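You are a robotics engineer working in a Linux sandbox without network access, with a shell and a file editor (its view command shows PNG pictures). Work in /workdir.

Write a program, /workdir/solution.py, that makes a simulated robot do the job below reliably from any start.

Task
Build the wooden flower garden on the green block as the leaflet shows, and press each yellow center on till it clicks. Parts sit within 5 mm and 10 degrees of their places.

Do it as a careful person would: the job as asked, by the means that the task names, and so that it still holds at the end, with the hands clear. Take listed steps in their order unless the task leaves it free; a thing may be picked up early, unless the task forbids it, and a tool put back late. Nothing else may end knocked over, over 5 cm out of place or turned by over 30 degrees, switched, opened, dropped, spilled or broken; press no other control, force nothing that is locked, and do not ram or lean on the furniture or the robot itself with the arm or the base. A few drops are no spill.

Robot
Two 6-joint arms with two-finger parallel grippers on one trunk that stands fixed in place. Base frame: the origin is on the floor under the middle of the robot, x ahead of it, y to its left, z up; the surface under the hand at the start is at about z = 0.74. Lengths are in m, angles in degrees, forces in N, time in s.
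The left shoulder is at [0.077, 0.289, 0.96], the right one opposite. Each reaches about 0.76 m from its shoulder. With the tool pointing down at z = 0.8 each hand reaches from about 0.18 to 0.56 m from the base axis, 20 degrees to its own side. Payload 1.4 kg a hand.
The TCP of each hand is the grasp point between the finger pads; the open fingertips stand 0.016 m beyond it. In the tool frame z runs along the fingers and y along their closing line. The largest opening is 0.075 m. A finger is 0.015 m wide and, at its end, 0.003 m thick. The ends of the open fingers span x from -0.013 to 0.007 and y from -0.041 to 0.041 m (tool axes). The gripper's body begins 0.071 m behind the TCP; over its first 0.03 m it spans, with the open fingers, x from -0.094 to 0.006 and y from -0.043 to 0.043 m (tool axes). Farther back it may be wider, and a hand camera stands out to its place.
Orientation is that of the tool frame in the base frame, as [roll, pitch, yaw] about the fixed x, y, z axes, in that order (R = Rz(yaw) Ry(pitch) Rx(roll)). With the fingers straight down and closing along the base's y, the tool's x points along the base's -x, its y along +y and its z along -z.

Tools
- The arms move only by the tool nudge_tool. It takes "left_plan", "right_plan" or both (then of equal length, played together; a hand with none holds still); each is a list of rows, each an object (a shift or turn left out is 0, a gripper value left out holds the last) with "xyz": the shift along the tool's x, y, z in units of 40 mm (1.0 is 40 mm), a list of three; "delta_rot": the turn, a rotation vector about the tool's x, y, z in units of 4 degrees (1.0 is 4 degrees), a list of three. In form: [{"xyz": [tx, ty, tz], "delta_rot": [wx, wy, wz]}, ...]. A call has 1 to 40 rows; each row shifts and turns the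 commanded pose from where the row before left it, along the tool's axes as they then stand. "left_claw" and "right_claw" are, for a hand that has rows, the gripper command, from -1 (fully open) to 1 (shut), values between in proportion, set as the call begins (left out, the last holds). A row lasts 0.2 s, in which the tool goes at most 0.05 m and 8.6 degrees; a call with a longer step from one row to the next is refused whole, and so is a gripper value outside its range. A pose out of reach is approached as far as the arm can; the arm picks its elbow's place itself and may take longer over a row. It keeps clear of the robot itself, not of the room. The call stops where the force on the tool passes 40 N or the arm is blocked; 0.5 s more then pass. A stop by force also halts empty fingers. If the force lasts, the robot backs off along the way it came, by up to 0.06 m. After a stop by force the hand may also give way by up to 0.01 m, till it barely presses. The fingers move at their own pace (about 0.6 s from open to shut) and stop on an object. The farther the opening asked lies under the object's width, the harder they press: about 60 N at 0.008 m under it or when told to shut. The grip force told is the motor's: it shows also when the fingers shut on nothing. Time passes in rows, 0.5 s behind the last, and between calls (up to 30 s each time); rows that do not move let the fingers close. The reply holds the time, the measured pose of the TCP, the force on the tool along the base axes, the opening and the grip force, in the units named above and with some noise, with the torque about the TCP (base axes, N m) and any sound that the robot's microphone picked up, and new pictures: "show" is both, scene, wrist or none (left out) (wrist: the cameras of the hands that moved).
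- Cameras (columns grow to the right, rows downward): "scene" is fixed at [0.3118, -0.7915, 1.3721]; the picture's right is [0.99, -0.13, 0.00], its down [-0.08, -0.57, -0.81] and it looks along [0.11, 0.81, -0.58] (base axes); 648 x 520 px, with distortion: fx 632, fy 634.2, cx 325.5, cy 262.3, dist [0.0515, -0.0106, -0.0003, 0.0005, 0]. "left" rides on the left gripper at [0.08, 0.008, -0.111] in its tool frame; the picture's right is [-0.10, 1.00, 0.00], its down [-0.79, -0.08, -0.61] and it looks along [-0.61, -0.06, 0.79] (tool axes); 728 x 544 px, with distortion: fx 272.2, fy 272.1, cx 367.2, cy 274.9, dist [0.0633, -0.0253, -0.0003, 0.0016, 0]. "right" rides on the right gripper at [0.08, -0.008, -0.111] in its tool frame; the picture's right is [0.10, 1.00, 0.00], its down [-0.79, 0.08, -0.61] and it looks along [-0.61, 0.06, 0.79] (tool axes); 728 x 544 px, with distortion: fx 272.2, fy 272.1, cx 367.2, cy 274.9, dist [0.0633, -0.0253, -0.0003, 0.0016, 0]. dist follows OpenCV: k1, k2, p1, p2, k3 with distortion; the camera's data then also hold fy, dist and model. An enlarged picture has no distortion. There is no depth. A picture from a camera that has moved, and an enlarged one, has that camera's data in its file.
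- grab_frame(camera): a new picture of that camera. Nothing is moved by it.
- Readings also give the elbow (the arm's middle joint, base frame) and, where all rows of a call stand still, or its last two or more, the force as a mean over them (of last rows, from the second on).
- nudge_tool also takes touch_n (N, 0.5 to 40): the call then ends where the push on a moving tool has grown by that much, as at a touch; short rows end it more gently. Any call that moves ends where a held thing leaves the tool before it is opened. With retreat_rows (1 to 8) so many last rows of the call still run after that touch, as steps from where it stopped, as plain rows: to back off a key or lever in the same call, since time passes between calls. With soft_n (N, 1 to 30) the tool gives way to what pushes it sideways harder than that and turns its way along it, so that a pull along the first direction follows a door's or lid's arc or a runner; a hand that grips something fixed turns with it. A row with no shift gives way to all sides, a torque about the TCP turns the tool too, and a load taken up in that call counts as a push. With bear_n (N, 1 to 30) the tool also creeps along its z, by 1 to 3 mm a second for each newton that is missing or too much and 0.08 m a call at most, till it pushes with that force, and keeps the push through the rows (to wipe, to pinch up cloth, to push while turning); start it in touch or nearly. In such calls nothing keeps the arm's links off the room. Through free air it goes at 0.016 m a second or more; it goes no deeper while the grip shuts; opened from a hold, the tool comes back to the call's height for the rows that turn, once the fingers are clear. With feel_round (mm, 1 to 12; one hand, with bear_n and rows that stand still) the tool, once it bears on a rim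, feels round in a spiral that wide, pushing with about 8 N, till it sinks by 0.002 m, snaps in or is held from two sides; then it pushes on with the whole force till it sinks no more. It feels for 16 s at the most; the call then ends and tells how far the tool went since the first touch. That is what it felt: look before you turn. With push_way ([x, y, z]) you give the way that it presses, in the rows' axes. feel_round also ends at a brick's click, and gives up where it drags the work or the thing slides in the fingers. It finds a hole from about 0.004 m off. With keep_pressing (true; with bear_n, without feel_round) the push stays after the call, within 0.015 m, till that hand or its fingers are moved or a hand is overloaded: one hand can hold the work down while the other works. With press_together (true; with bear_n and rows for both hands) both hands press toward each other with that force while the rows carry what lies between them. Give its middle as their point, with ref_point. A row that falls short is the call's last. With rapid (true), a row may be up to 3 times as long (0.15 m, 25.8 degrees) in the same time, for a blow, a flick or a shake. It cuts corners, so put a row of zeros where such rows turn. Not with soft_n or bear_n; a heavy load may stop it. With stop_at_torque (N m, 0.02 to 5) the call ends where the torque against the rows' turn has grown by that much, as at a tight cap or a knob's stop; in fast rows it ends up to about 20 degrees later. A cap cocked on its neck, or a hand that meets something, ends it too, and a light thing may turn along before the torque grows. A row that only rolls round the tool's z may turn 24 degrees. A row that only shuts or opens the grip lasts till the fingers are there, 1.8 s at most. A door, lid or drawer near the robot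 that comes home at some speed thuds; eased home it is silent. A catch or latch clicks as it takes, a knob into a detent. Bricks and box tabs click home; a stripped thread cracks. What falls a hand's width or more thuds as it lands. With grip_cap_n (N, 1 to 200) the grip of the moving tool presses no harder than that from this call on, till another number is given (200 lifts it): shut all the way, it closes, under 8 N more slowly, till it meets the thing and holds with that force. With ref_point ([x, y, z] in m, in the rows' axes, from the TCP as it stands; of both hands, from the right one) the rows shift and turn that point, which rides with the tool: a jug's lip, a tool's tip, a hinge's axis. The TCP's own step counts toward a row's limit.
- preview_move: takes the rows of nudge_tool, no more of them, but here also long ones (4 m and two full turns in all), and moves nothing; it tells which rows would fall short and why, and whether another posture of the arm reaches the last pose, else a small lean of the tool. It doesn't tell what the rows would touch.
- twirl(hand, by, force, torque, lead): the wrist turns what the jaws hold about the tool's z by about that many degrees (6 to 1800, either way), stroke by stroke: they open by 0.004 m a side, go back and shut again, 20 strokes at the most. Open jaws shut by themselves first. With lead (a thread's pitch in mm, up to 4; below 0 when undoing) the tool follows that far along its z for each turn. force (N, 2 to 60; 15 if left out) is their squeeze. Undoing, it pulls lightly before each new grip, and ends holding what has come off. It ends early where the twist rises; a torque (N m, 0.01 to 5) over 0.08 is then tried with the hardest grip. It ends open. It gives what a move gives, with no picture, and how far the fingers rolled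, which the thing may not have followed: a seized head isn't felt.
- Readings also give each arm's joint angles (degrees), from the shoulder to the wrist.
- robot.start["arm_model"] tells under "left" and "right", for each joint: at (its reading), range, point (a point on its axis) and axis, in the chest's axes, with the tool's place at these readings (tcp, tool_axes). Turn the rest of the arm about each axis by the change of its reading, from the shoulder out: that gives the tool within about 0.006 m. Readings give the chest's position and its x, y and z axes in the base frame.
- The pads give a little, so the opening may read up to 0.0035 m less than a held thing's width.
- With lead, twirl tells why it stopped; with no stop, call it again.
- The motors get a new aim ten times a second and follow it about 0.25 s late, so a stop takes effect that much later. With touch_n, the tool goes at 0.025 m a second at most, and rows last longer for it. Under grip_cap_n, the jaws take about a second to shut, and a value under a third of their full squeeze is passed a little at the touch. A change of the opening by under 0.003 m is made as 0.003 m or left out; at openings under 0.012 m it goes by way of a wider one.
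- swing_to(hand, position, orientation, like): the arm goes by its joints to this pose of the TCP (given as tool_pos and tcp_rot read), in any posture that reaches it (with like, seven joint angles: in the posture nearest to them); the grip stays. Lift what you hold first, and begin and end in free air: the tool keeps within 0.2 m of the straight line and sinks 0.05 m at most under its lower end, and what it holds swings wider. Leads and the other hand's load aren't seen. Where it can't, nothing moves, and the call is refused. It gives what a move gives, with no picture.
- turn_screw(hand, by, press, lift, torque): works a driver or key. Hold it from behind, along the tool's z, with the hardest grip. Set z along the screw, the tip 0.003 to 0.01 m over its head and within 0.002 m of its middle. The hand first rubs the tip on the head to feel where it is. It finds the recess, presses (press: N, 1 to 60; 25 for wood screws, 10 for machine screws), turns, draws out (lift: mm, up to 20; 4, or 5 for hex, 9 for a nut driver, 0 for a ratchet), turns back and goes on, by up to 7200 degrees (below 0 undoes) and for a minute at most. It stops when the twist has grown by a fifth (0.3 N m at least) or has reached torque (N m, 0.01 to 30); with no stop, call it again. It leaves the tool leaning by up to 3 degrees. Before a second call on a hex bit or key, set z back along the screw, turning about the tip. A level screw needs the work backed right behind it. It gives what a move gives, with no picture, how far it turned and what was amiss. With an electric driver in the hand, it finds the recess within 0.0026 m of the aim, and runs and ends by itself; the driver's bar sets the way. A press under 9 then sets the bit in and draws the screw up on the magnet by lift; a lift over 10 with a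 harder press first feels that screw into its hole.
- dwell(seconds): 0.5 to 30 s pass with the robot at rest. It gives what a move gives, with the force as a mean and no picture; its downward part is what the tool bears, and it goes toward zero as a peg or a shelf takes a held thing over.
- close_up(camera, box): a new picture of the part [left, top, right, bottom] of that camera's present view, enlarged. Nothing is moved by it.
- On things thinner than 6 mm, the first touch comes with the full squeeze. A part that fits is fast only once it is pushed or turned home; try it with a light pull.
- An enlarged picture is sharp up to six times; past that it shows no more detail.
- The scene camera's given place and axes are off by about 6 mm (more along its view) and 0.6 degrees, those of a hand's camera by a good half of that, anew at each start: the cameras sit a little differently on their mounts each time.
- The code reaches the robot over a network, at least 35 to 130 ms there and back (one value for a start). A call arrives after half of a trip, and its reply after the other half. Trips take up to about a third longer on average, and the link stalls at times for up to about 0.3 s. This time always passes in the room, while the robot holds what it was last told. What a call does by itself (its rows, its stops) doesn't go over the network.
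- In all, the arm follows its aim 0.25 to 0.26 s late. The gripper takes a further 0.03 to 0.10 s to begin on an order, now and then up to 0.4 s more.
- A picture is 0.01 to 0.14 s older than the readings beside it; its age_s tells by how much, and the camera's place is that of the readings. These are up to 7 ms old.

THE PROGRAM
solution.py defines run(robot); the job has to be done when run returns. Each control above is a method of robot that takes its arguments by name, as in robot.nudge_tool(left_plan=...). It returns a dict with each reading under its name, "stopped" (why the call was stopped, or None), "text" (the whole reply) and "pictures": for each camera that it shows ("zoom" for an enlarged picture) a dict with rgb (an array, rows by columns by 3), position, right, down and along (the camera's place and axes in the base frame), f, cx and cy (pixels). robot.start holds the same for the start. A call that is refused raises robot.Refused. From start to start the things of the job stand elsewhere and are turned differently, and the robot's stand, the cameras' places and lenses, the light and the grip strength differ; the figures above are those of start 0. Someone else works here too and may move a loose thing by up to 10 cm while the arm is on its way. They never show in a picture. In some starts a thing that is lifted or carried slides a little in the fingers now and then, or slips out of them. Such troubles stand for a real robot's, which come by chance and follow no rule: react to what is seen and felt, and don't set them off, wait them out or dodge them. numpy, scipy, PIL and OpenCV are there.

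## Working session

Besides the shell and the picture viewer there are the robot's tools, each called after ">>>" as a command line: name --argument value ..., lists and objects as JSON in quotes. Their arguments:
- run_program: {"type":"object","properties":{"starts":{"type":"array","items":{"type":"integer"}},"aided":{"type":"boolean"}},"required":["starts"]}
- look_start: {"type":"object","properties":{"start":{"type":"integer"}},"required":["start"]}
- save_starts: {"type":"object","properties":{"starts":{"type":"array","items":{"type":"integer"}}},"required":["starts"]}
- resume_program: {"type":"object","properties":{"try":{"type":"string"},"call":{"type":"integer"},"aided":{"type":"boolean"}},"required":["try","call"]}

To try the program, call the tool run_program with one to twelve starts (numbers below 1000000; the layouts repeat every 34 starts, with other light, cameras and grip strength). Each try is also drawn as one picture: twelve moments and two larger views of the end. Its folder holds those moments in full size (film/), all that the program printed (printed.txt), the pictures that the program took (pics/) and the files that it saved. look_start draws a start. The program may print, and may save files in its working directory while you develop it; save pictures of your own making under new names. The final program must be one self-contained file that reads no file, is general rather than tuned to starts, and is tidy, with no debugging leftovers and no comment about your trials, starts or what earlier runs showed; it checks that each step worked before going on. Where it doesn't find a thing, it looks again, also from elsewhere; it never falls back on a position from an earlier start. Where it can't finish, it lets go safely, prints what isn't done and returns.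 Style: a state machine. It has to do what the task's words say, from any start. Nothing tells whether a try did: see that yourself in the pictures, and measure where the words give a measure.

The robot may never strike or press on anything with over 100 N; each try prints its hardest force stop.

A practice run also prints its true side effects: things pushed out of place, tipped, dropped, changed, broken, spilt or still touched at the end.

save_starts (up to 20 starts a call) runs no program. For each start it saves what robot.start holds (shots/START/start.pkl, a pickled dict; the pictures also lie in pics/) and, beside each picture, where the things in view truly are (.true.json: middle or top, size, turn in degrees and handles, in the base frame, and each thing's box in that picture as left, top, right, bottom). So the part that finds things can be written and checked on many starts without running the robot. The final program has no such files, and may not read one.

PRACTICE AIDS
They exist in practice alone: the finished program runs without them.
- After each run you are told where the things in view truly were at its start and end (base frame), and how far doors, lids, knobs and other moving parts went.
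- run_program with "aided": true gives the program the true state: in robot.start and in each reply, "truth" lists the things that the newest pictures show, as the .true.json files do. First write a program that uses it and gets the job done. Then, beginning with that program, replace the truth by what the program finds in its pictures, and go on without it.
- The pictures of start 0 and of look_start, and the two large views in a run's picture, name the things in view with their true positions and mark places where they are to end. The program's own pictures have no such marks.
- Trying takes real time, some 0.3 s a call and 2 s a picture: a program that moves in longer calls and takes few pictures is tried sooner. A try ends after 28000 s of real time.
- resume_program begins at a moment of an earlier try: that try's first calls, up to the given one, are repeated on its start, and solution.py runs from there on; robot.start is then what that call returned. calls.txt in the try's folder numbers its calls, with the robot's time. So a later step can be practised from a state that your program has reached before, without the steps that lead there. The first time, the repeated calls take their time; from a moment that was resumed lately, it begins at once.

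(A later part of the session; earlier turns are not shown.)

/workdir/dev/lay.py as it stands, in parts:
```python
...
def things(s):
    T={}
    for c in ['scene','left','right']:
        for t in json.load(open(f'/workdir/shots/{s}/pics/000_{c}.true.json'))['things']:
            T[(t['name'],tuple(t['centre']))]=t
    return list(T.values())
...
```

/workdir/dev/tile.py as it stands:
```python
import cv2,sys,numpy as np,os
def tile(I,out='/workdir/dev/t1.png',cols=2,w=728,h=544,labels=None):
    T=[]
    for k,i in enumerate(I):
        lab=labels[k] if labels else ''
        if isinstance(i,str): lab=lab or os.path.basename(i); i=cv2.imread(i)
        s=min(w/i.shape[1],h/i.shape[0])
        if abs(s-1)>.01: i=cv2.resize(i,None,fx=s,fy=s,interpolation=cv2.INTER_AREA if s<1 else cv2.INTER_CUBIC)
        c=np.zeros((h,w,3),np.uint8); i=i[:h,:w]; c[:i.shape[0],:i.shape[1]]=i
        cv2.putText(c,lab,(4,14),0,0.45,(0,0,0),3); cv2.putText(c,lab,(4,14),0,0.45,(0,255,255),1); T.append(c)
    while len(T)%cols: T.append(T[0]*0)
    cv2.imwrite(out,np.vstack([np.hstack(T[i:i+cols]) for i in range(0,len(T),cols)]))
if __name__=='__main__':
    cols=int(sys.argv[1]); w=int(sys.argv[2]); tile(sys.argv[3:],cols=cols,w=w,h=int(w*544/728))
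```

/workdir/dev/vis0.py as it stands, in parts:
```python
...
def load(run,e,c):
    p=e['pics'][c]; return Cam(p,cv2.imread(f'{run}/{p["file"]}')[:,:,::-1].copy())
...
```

View /workdir/dev/t1.png

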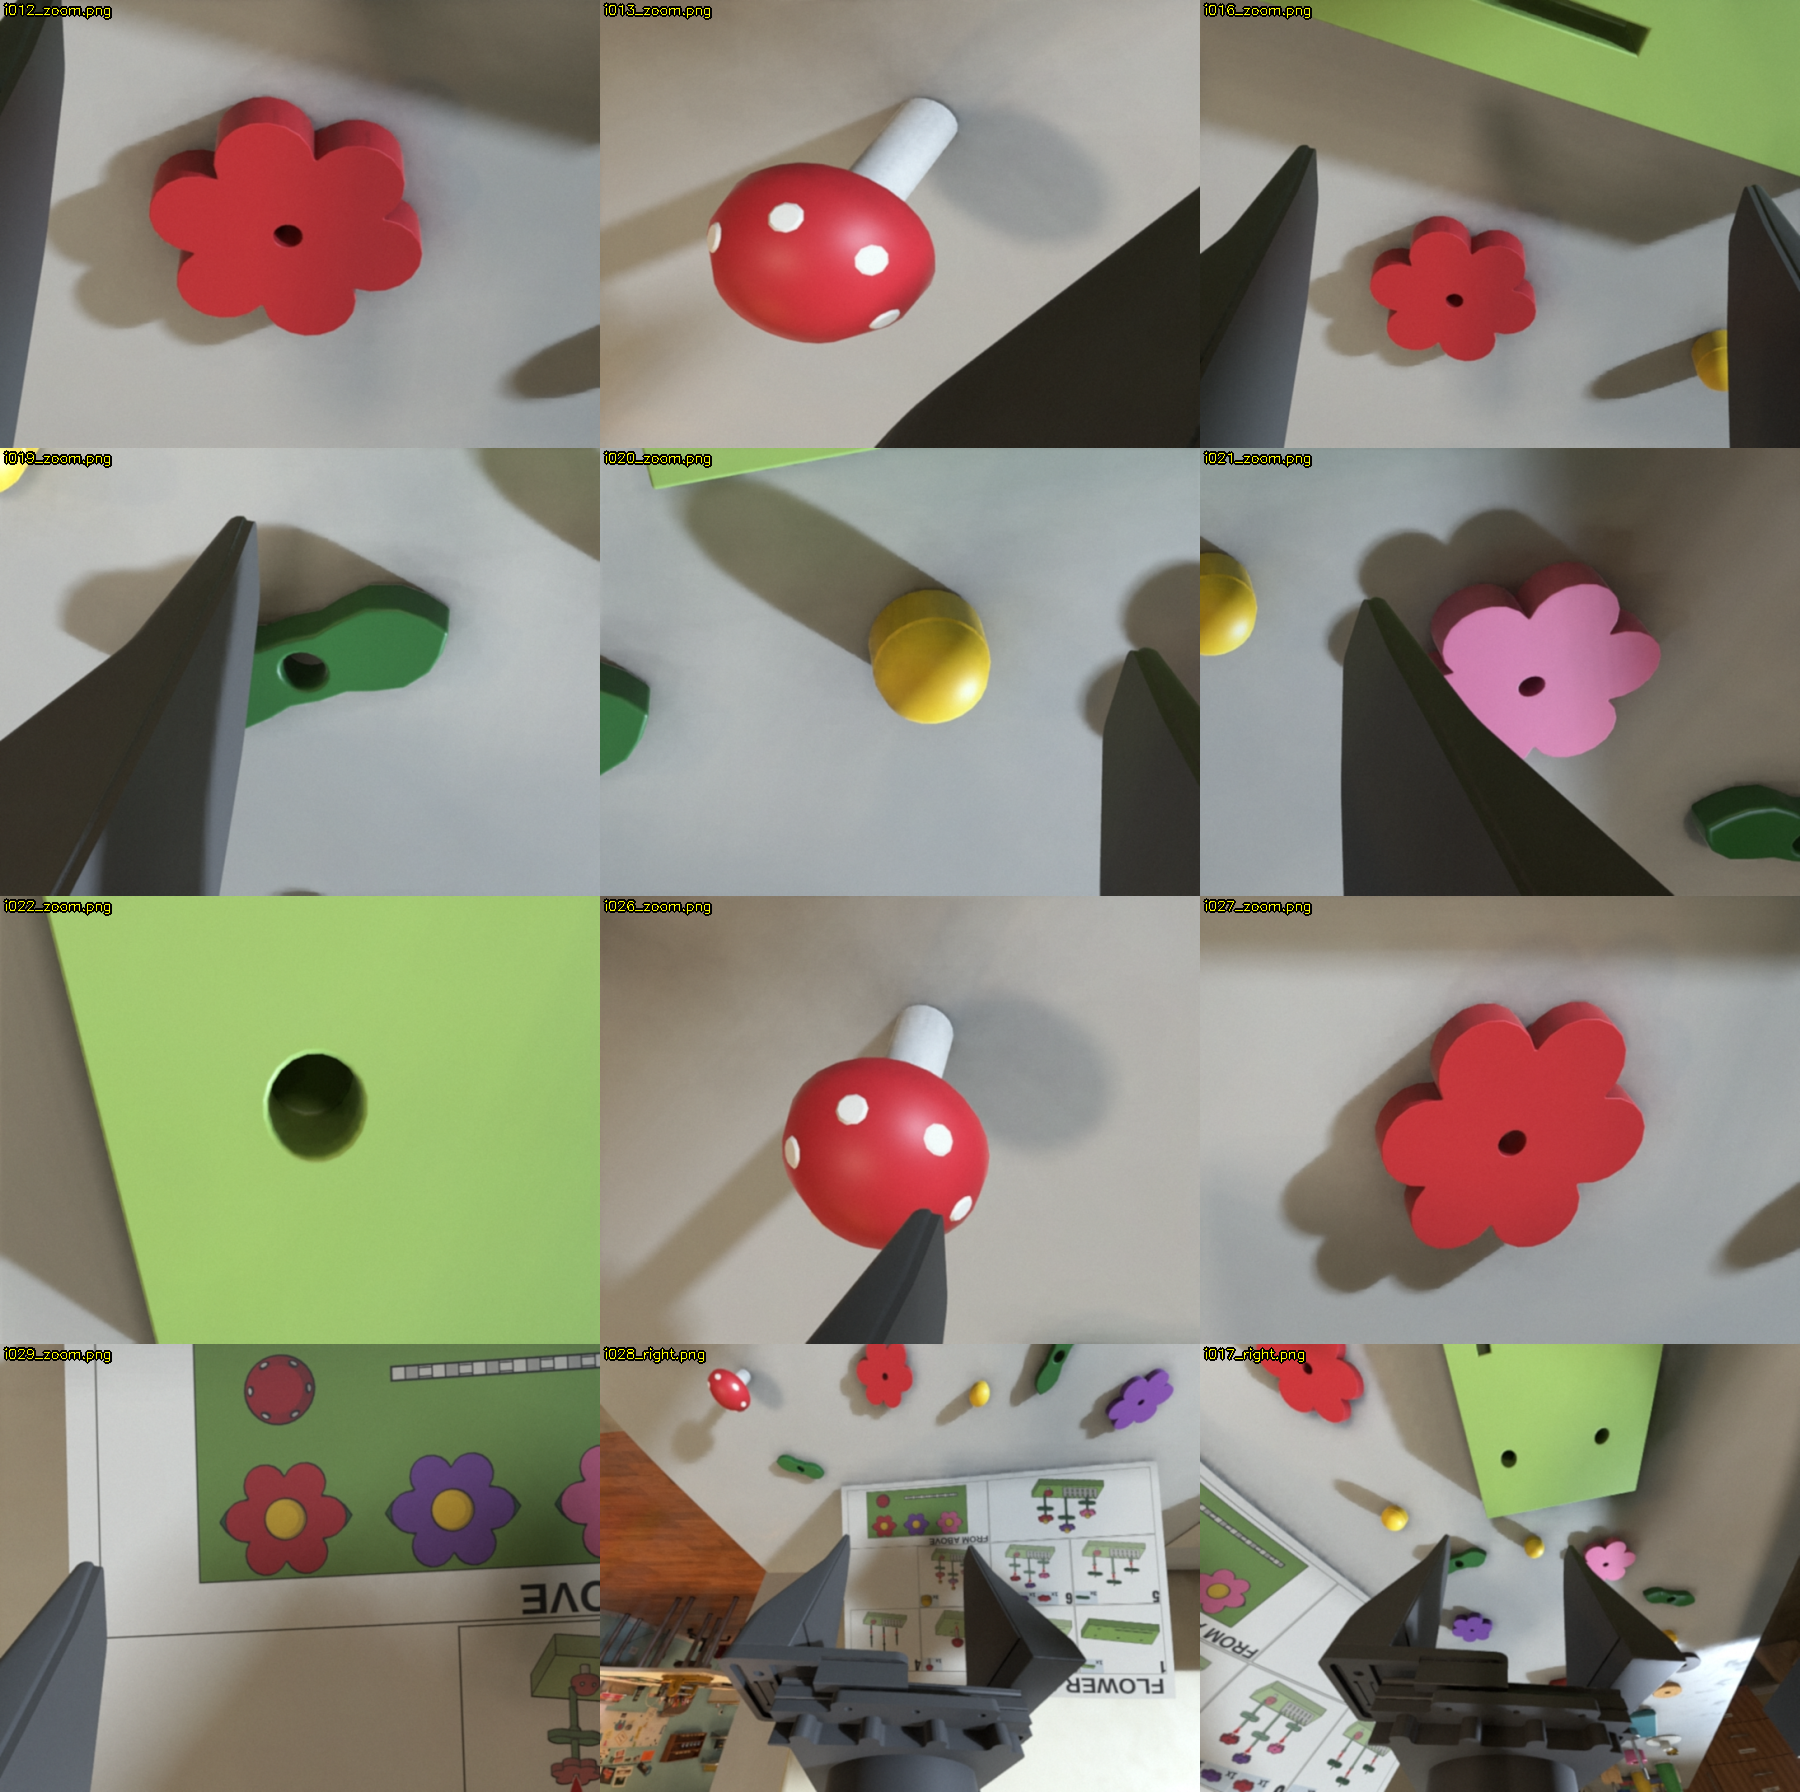

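```bash
cd /workdir
cat > dev/t.py <<'E'
import sys,json; sys.path.insert(0,'/workdir/dev')
from vis0 import *
from tile import tile
import matplotlib; matplotlib.use('Agg'); import matplotlib.pyplot as plt
E
python3 dev/t.py 2>&1 | tail -1
cat > dev/t.py <<'E'
import sys,json; sys.path.insert(0,'/workdir/dev')
from vis0 import *
from tile import tile
ims=[]
for s in range(34):
    d=pickle.load(open(f'shots/{s}/start.pkl','rb'))
    ims.append(d['pictures']['right' if s%2 else 'left']['rgb'][:380,:,::-1].copy())
    if s<8: print({c:(p['f'],p['cx'],p['cy'],p['dist'][:2],p['rgb'].shape) for c,p in d['pictures'].items()})
print(sorted((round(pickle.load(open(f'shots/{s}/start.pkl','rb'))['pictures'][c]['f']) for s in range(34) for c in('left','right'))))
tile(ims[:32],cols=4,w=470,h=245,labels=[str(i) for i in range(34)])
E
python3 dev/t.py
```

```text
ModuleNotFoundError: No module named 'matplotlib'
{'scene': (632.0, 325.5, 262.3, array([ 0.05, -0.01]), (520, 648, 3)), 'right': (272.2, 367.2, 274.9, array([ 0.06, -0.03]), (544, 728, 3)), 'left': (272.2, 367.2, 274.9, array([ 0.06, -0.03]), (544, 728, 3))}
{'scene': (687.5, 325.5, 262.3, array([ 0.05, -0.01]), (520, 648, 3)), 'right': (272.2, 367.2, 274.9, array([ 0.06, -0.03]), (544, 728, 3)), 'left': (272.2, 367.2, 274.9, array([ 0.06, -0.03]), (544, 728, 3))}
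{'scene': (673.2, 325.5, 262.3, array([ 0.05, -0.01]), (520, 648, 3)), 'right': (272.2, 367.2, 274.9, array([ 0.06, -0.03]), (544, 728, 3)), 'left': (272.2, 367.2, 274.9, array([ 0.06, -0.03]), (544, 728, 3))}
{'scene': (682.2, 325.5, 262.3, array([ 0.05, -0.01]), (520, 648, 3)), 'right': (272.2, 367.2, 274.9, array([ 0.06, -0.03]), (544, 728, 3)), 'left': (272.2, 367.2, 274.9, array([ 0.06, -0.03]), (544, 728, 3))}
{'scene': (687.5, 325.5, 262.3, array([ 0.05, -0.01]), (520, 648, 3)), 'right': (272.2, 367.2, 274.9, array([ 0.06, -0.03]), (544, 728, 3)), 'left': (272.2, 367.2, 274.9, array([ 0.06, -0.03]), (544, 728, 3))}
{'scene': (575.3, 325.5, 262.3, array([ 0.05, -0.01]), (520, 648, 3)), 'right': (272.2, 367.2, 274.9, array([ 0.06, -0.03]), (544, 728, 3)), 'left': (272.2, 367.2, 274.9, array([ 0.06, -0.03]), (544, 728, 3))}
{'scene': (674.5, 325.5, 262.3, array([ 0.05, -0.01]), (520, 648, 3)), 'right': (272.2, 367.2, 274.9, array([ 0.06, -0.03]), (544, 728, 3)), 'left': (272.2, 367.2, 274.9, array([ 0.06, -0.03]), (544, 728, 3))}
{'scene': (687.5, 325.5, 262.3, array([ 0.05, -0.01]), (520, 648, 3)), 'right': (272.2, 367.2, 274.9, array([ 0.06, -0.03]), (544, 728, 3)), 'left': (272.2, 367.2, 274.9, array([ 0.06, -0.03]), (544, 728, 3))}
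[272, 272, 272, 272, 272, 272, 272, 272, 272, 272, 272, 272, 272, 272, 272, 272, 272, 272, 272, 272, 272, 272, 272, 272, 272, 272, 272, 272, 272, 272, 272, 272, 272, 272, 272, 272, 272, 272, 272, 272, 272, 272, 272, 272, 272, 272, 272, 272, 272, 272, 272, 272, 272, 272, 272, 272, 272, 272, 272, 272, 272, 272, 272, 272, 272, 272, 272, 272]
```

View /workdir/dev/t1.png

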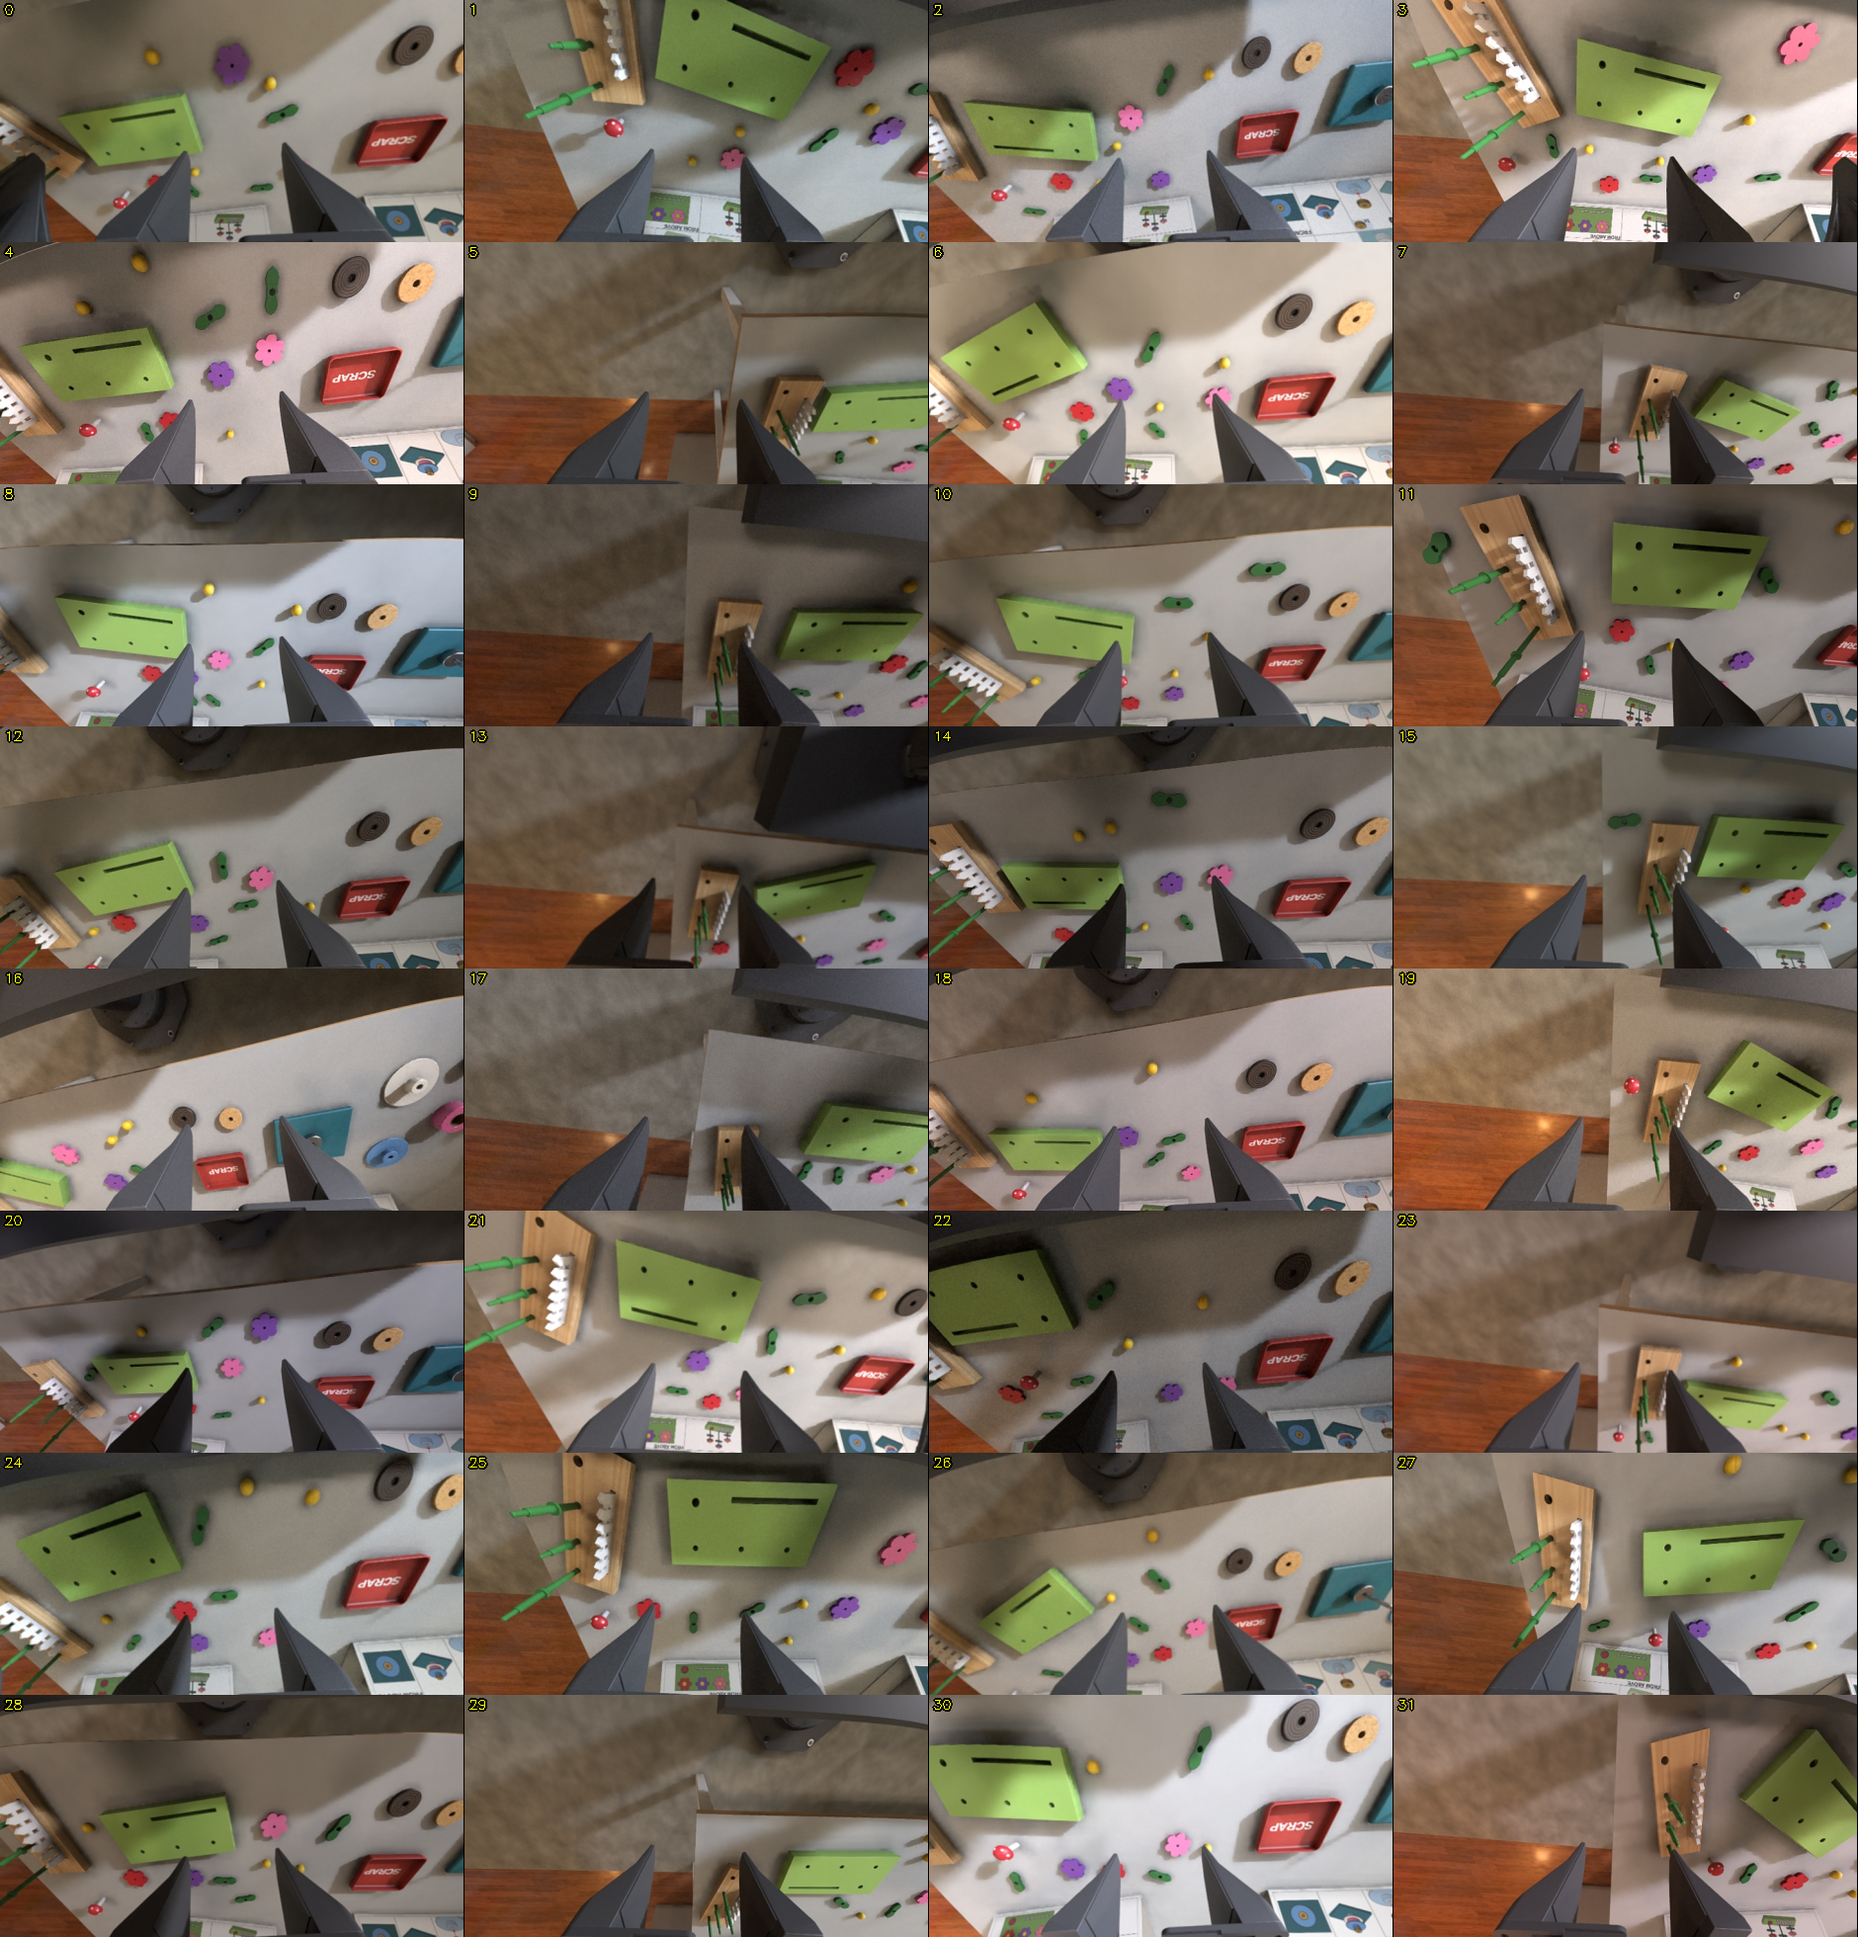

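```bash
cd /workdir; cat > dev/t.py <<'E'
import sys,json; sys.path.insert(0,'/workdir/dev')
from vis0 import *
im=np.full((560,1500,3),255,np.uint8); st={}
for s in range(34):
    d=pickle.load(open(f'shots/{s}/start.pkl','rb'))
    for c in('left','right'):
        rgb=d['pictures'][c]['rgb']; hsv=cv2.cvtColor(rgb.astype(np.float32)/255,cv2.COLOR_RGB2HSV)
        for t in json.load(open(f'shots/{s}/pics/000_{c}.true.json'))['things']:
            l,tp,r,b=t['box']; n=t['name']
            if l<0 or tp<0 or r>728 or b>544 or 'fence' in n: continue
            w,h=r-l,b-tp; k=.3 if n in('flower center',) else .2
            P=hsv[int(tp+k*h):int(b-k*h)+1,int(l+k*w):int(r-k*w)+1].reshape(-1,3); Q=rgb[int(tp+k*h):int(b-k*h)+1,int(l+k*w):int(r-k*w)+1].reshape(-1,3)
            ch=Q.max(1).astype(int)-Q.min(1); m=ch>=np.percentile(ch,85 if 'stem' in n and 'block' not in n else 55)
            if np.median(ch[m])<15: continue
            q=np.median(Q[m],0); H,S,V=cv2.cvtColor(np.float32([[q/255]]),cv2.COLOR_RGB2HSV)[0,0]
            H=(H+100)%360-100
            st.setdefault(n,[]).append((H,S,V))
            cv2.circle(im,(int((H+100)*4),int(550-S*500)),3,tuple(int(x) for x in q[::-1]),-1)
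        P=hsv[:230:12,::12].reshape(-1,3);Q=rgb[:230:12,::12].reshape(-1,3)
        for (H,S,V),q in list(zip(P,Q))[::7]: im[int(550-S*500),int(((H+100)%360)*4)]=0
for H in range(-100,261,20): cv2.putText(im,str(H),((H+100)*4,20),0,.4,(0,0,0)); 
for S in range(1,10): cv2.putText(im,str(S/10),(1450,550-S*50),0,.4,(0,0,0))
cv2.imwrite('dev/t1.png',im)
for n,v in st.items(): print(n,len(v),*np.percentile(v,[2,10,50,90,98],axis=0).T)
E
python3 dev/t.py
```

```text
Traceback (most recent call last):
  File "/workdir/dev/t.py", line 9, in <module>
    l,tp,r,b=t['box']; n=t['name']
             ~^^^^^^^
KeyError: 'box'
```

View /workdir/dev/t1.png

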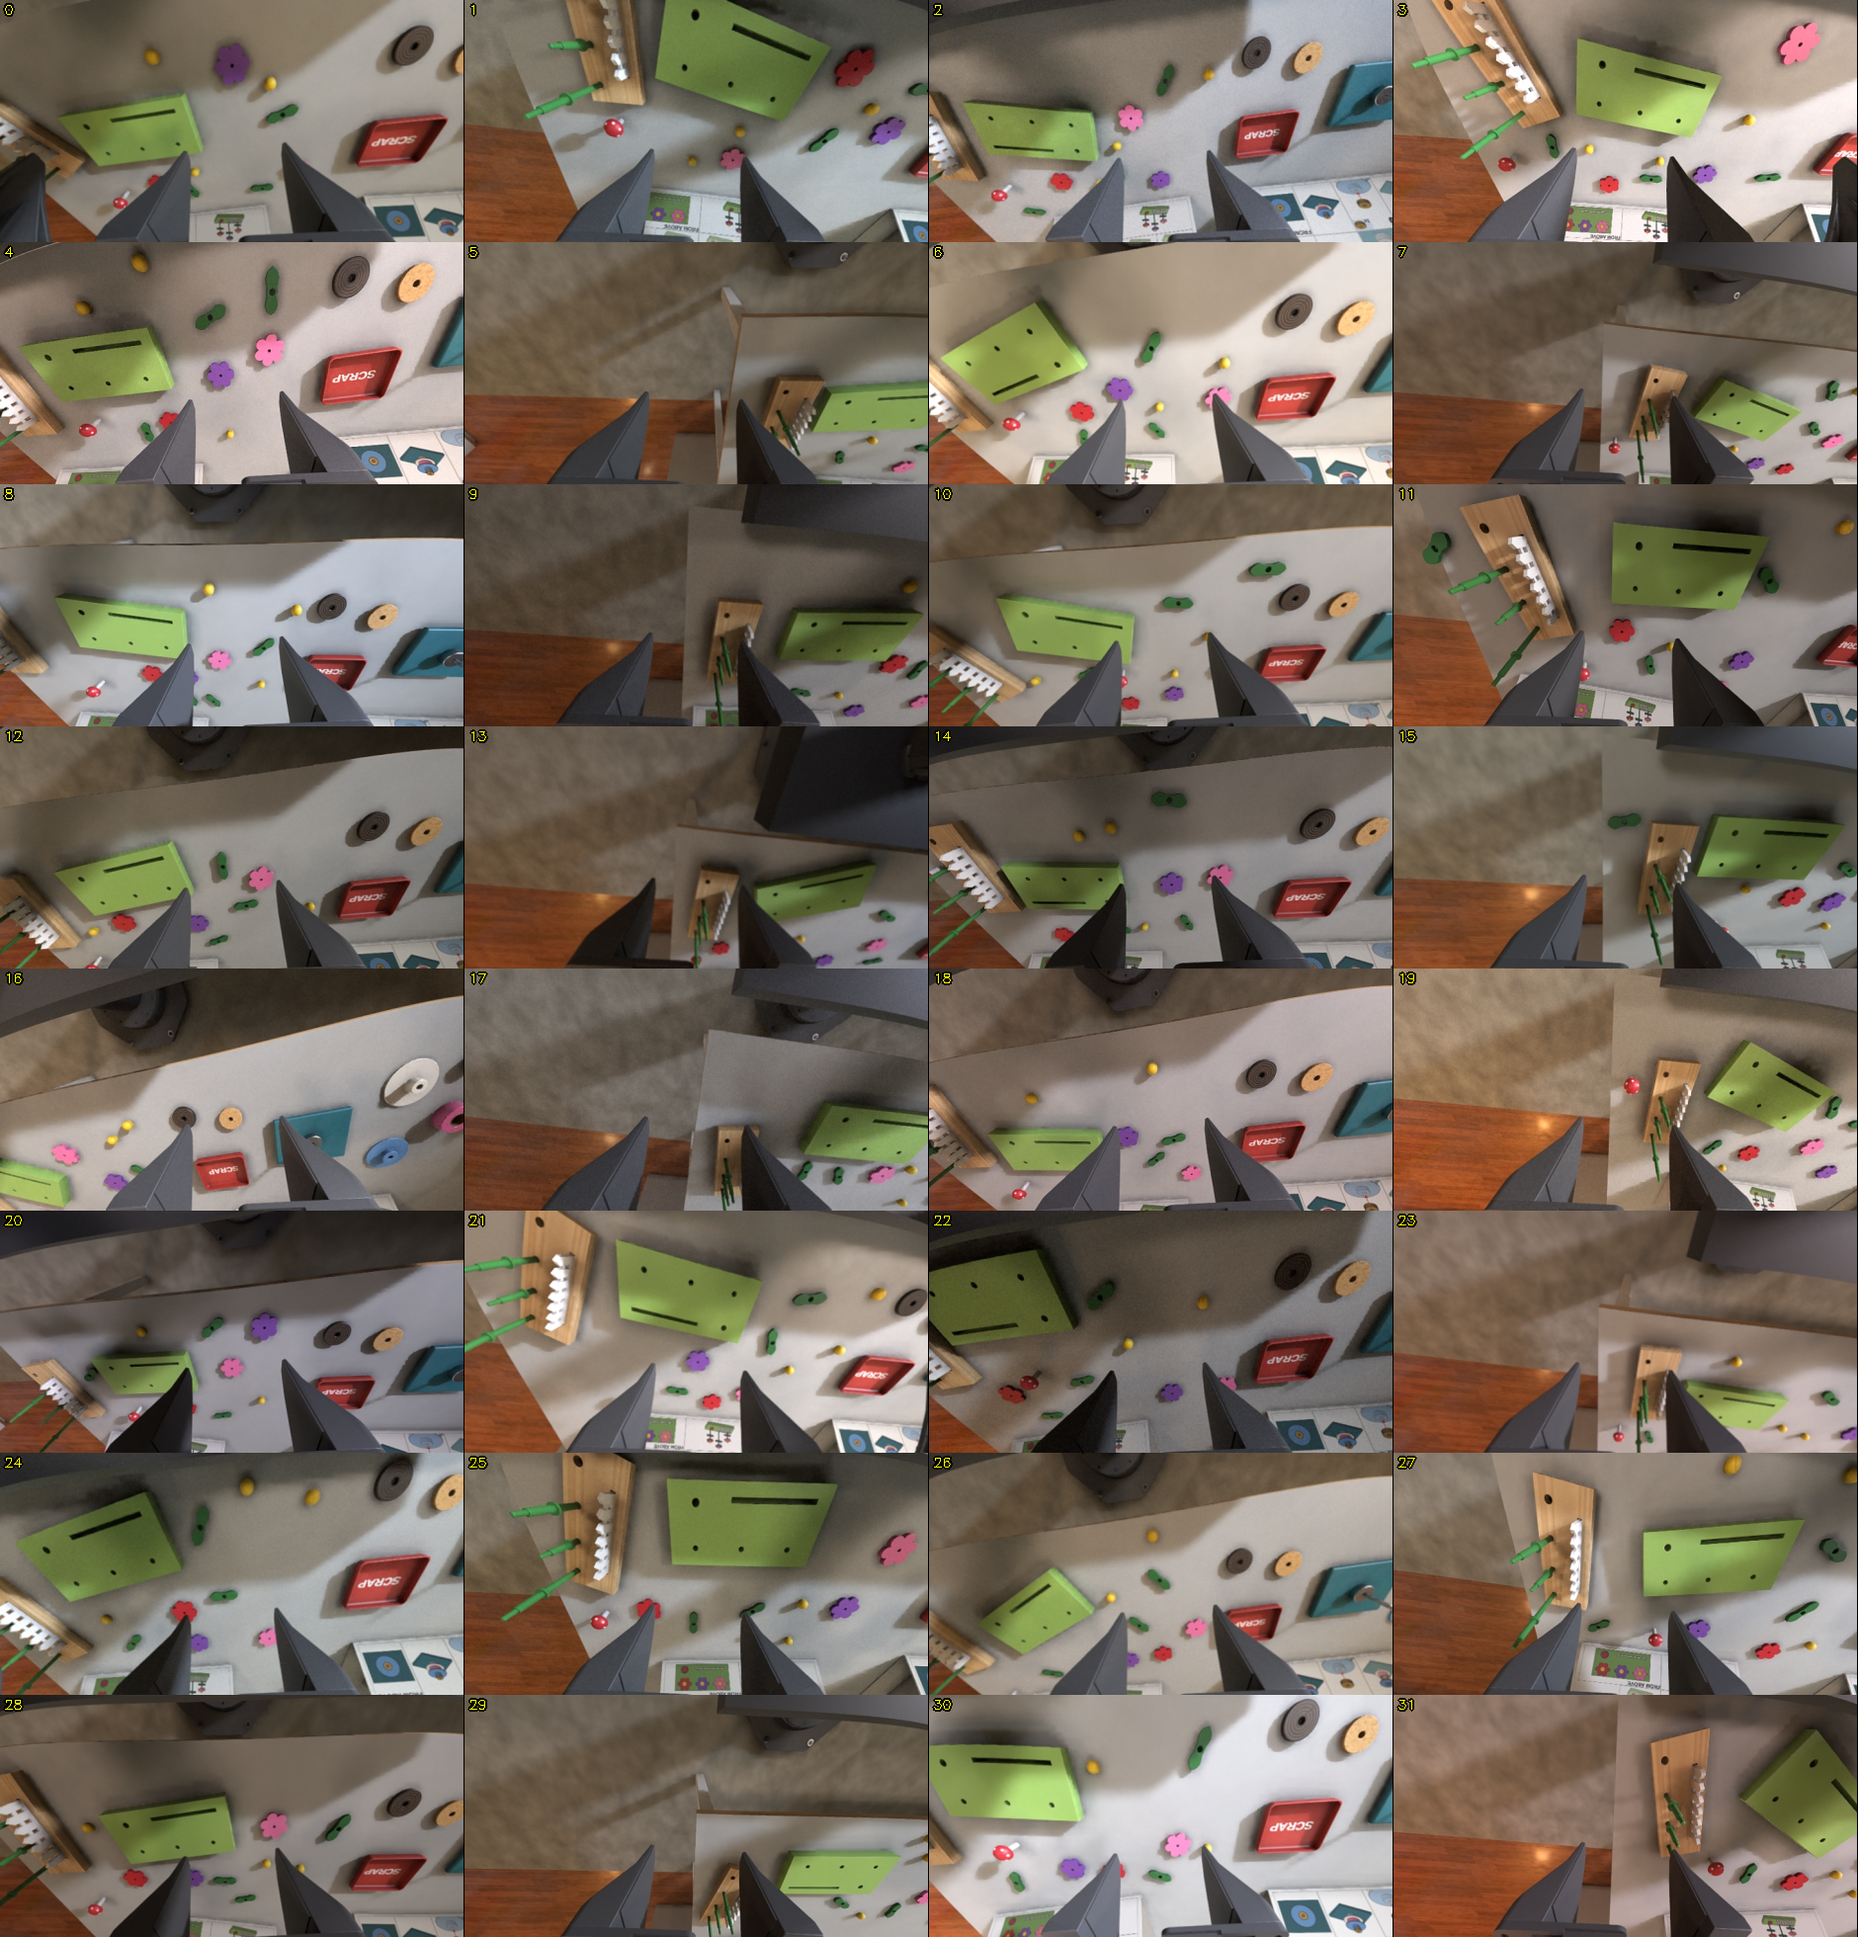

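```bash
cd /workdir; rm -f dev/t1.png; sed -i "s/l,tp,r,b=t\['box'\]/l,tp,r,b=t.get('box',[-1]*4)/" dev/t.py; python3 dev/t.py
```

```text
lawn block 51 [ 69.17  70.99  78.29  82.89  86.20] [ 0.43  0.45  0.50  0.52  0.53] [ 0.37  0.40  0.59  0.74  0.80]
leaf pair 160 [ 100.16  105.58  117.21  126.87  129.59] [ 0.32  0.41  0.45  0.48  0.51] [ 0.20  0.28  0.38  0.49  0.54]
long stem 38 [  19.33   21.01   74.08  122.27  125.59] [ 0.29  0.39  0.48  0.73  0.76] [ 0.24  0.29  0.45  0.58  0.68]
purple blossom 61 [-90.41 -88.89 -82.94 -73.25 -57.47] [ 0.39  0.47  0.51  0.52  0.53] [ 0.31  0.48  0.59  0.73  0.77]
red blossom 59 [-3.66 -2.91 -1.55  1.53  6.30] [ 0.66  0.70  0.73  0.75  0.77] [ 0.41  0.55  0.68  0.82  0.92]
wooden toadstool 46 [-6.90 -5.27 -2.60  1.66 17.09] [ 0.50  0.62  0.70  0.74  0.75] [ 0.33  0.43  0.70  0.87  0.96]
flower center 158 [ 38.74  39.81  44.28  49.49  53.24] [ 0.66  0.70  0.75  0.82  0.85] [ 0.39  0.50  0.74  0.99  1.00]
short stem 40 [  18.59   20.28   44.87  120.13  124.73] [ 0.34  0.40  0.46  0.59  0.71] [ 0.29  0.33  0.48  0.66  0.71]
pink blossom 54 [-35.85 -31.48 -25.41 -16.95 -13.04] [ 0.36  0.42  0.49  0.51  0.52] [ 0.57  0.72  0.88  1.00  1.00]
middling stem 33 [  21.19   28.73  108.68  123.28  125.87] [ 0.39  0.41  0.47  0.56  0.66] [ 0.32  0.35  0.54  0.66  0.83]
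stem block 18 [ 26.60  28.21  30.00  33.28  36.12] [ 0.40  0.43  0.48  0.53  0.55] [ 0.37  0.43  0.59  0.73  0.76]
worn pad 7 [ 20.22  21.09  25.16  26.66  27.15] [ 0.22  0.23  0.28  0.29  0.29] [ 0.22  0.25  0.31  0.40  0.43]
new pad 5 [ 30.64  30.91  31.80  32.64  32.67] [ 0.43  0.44  0.48  0.52  0.54] [ 0.81  0.82  0.87  0.95  0.95]
```

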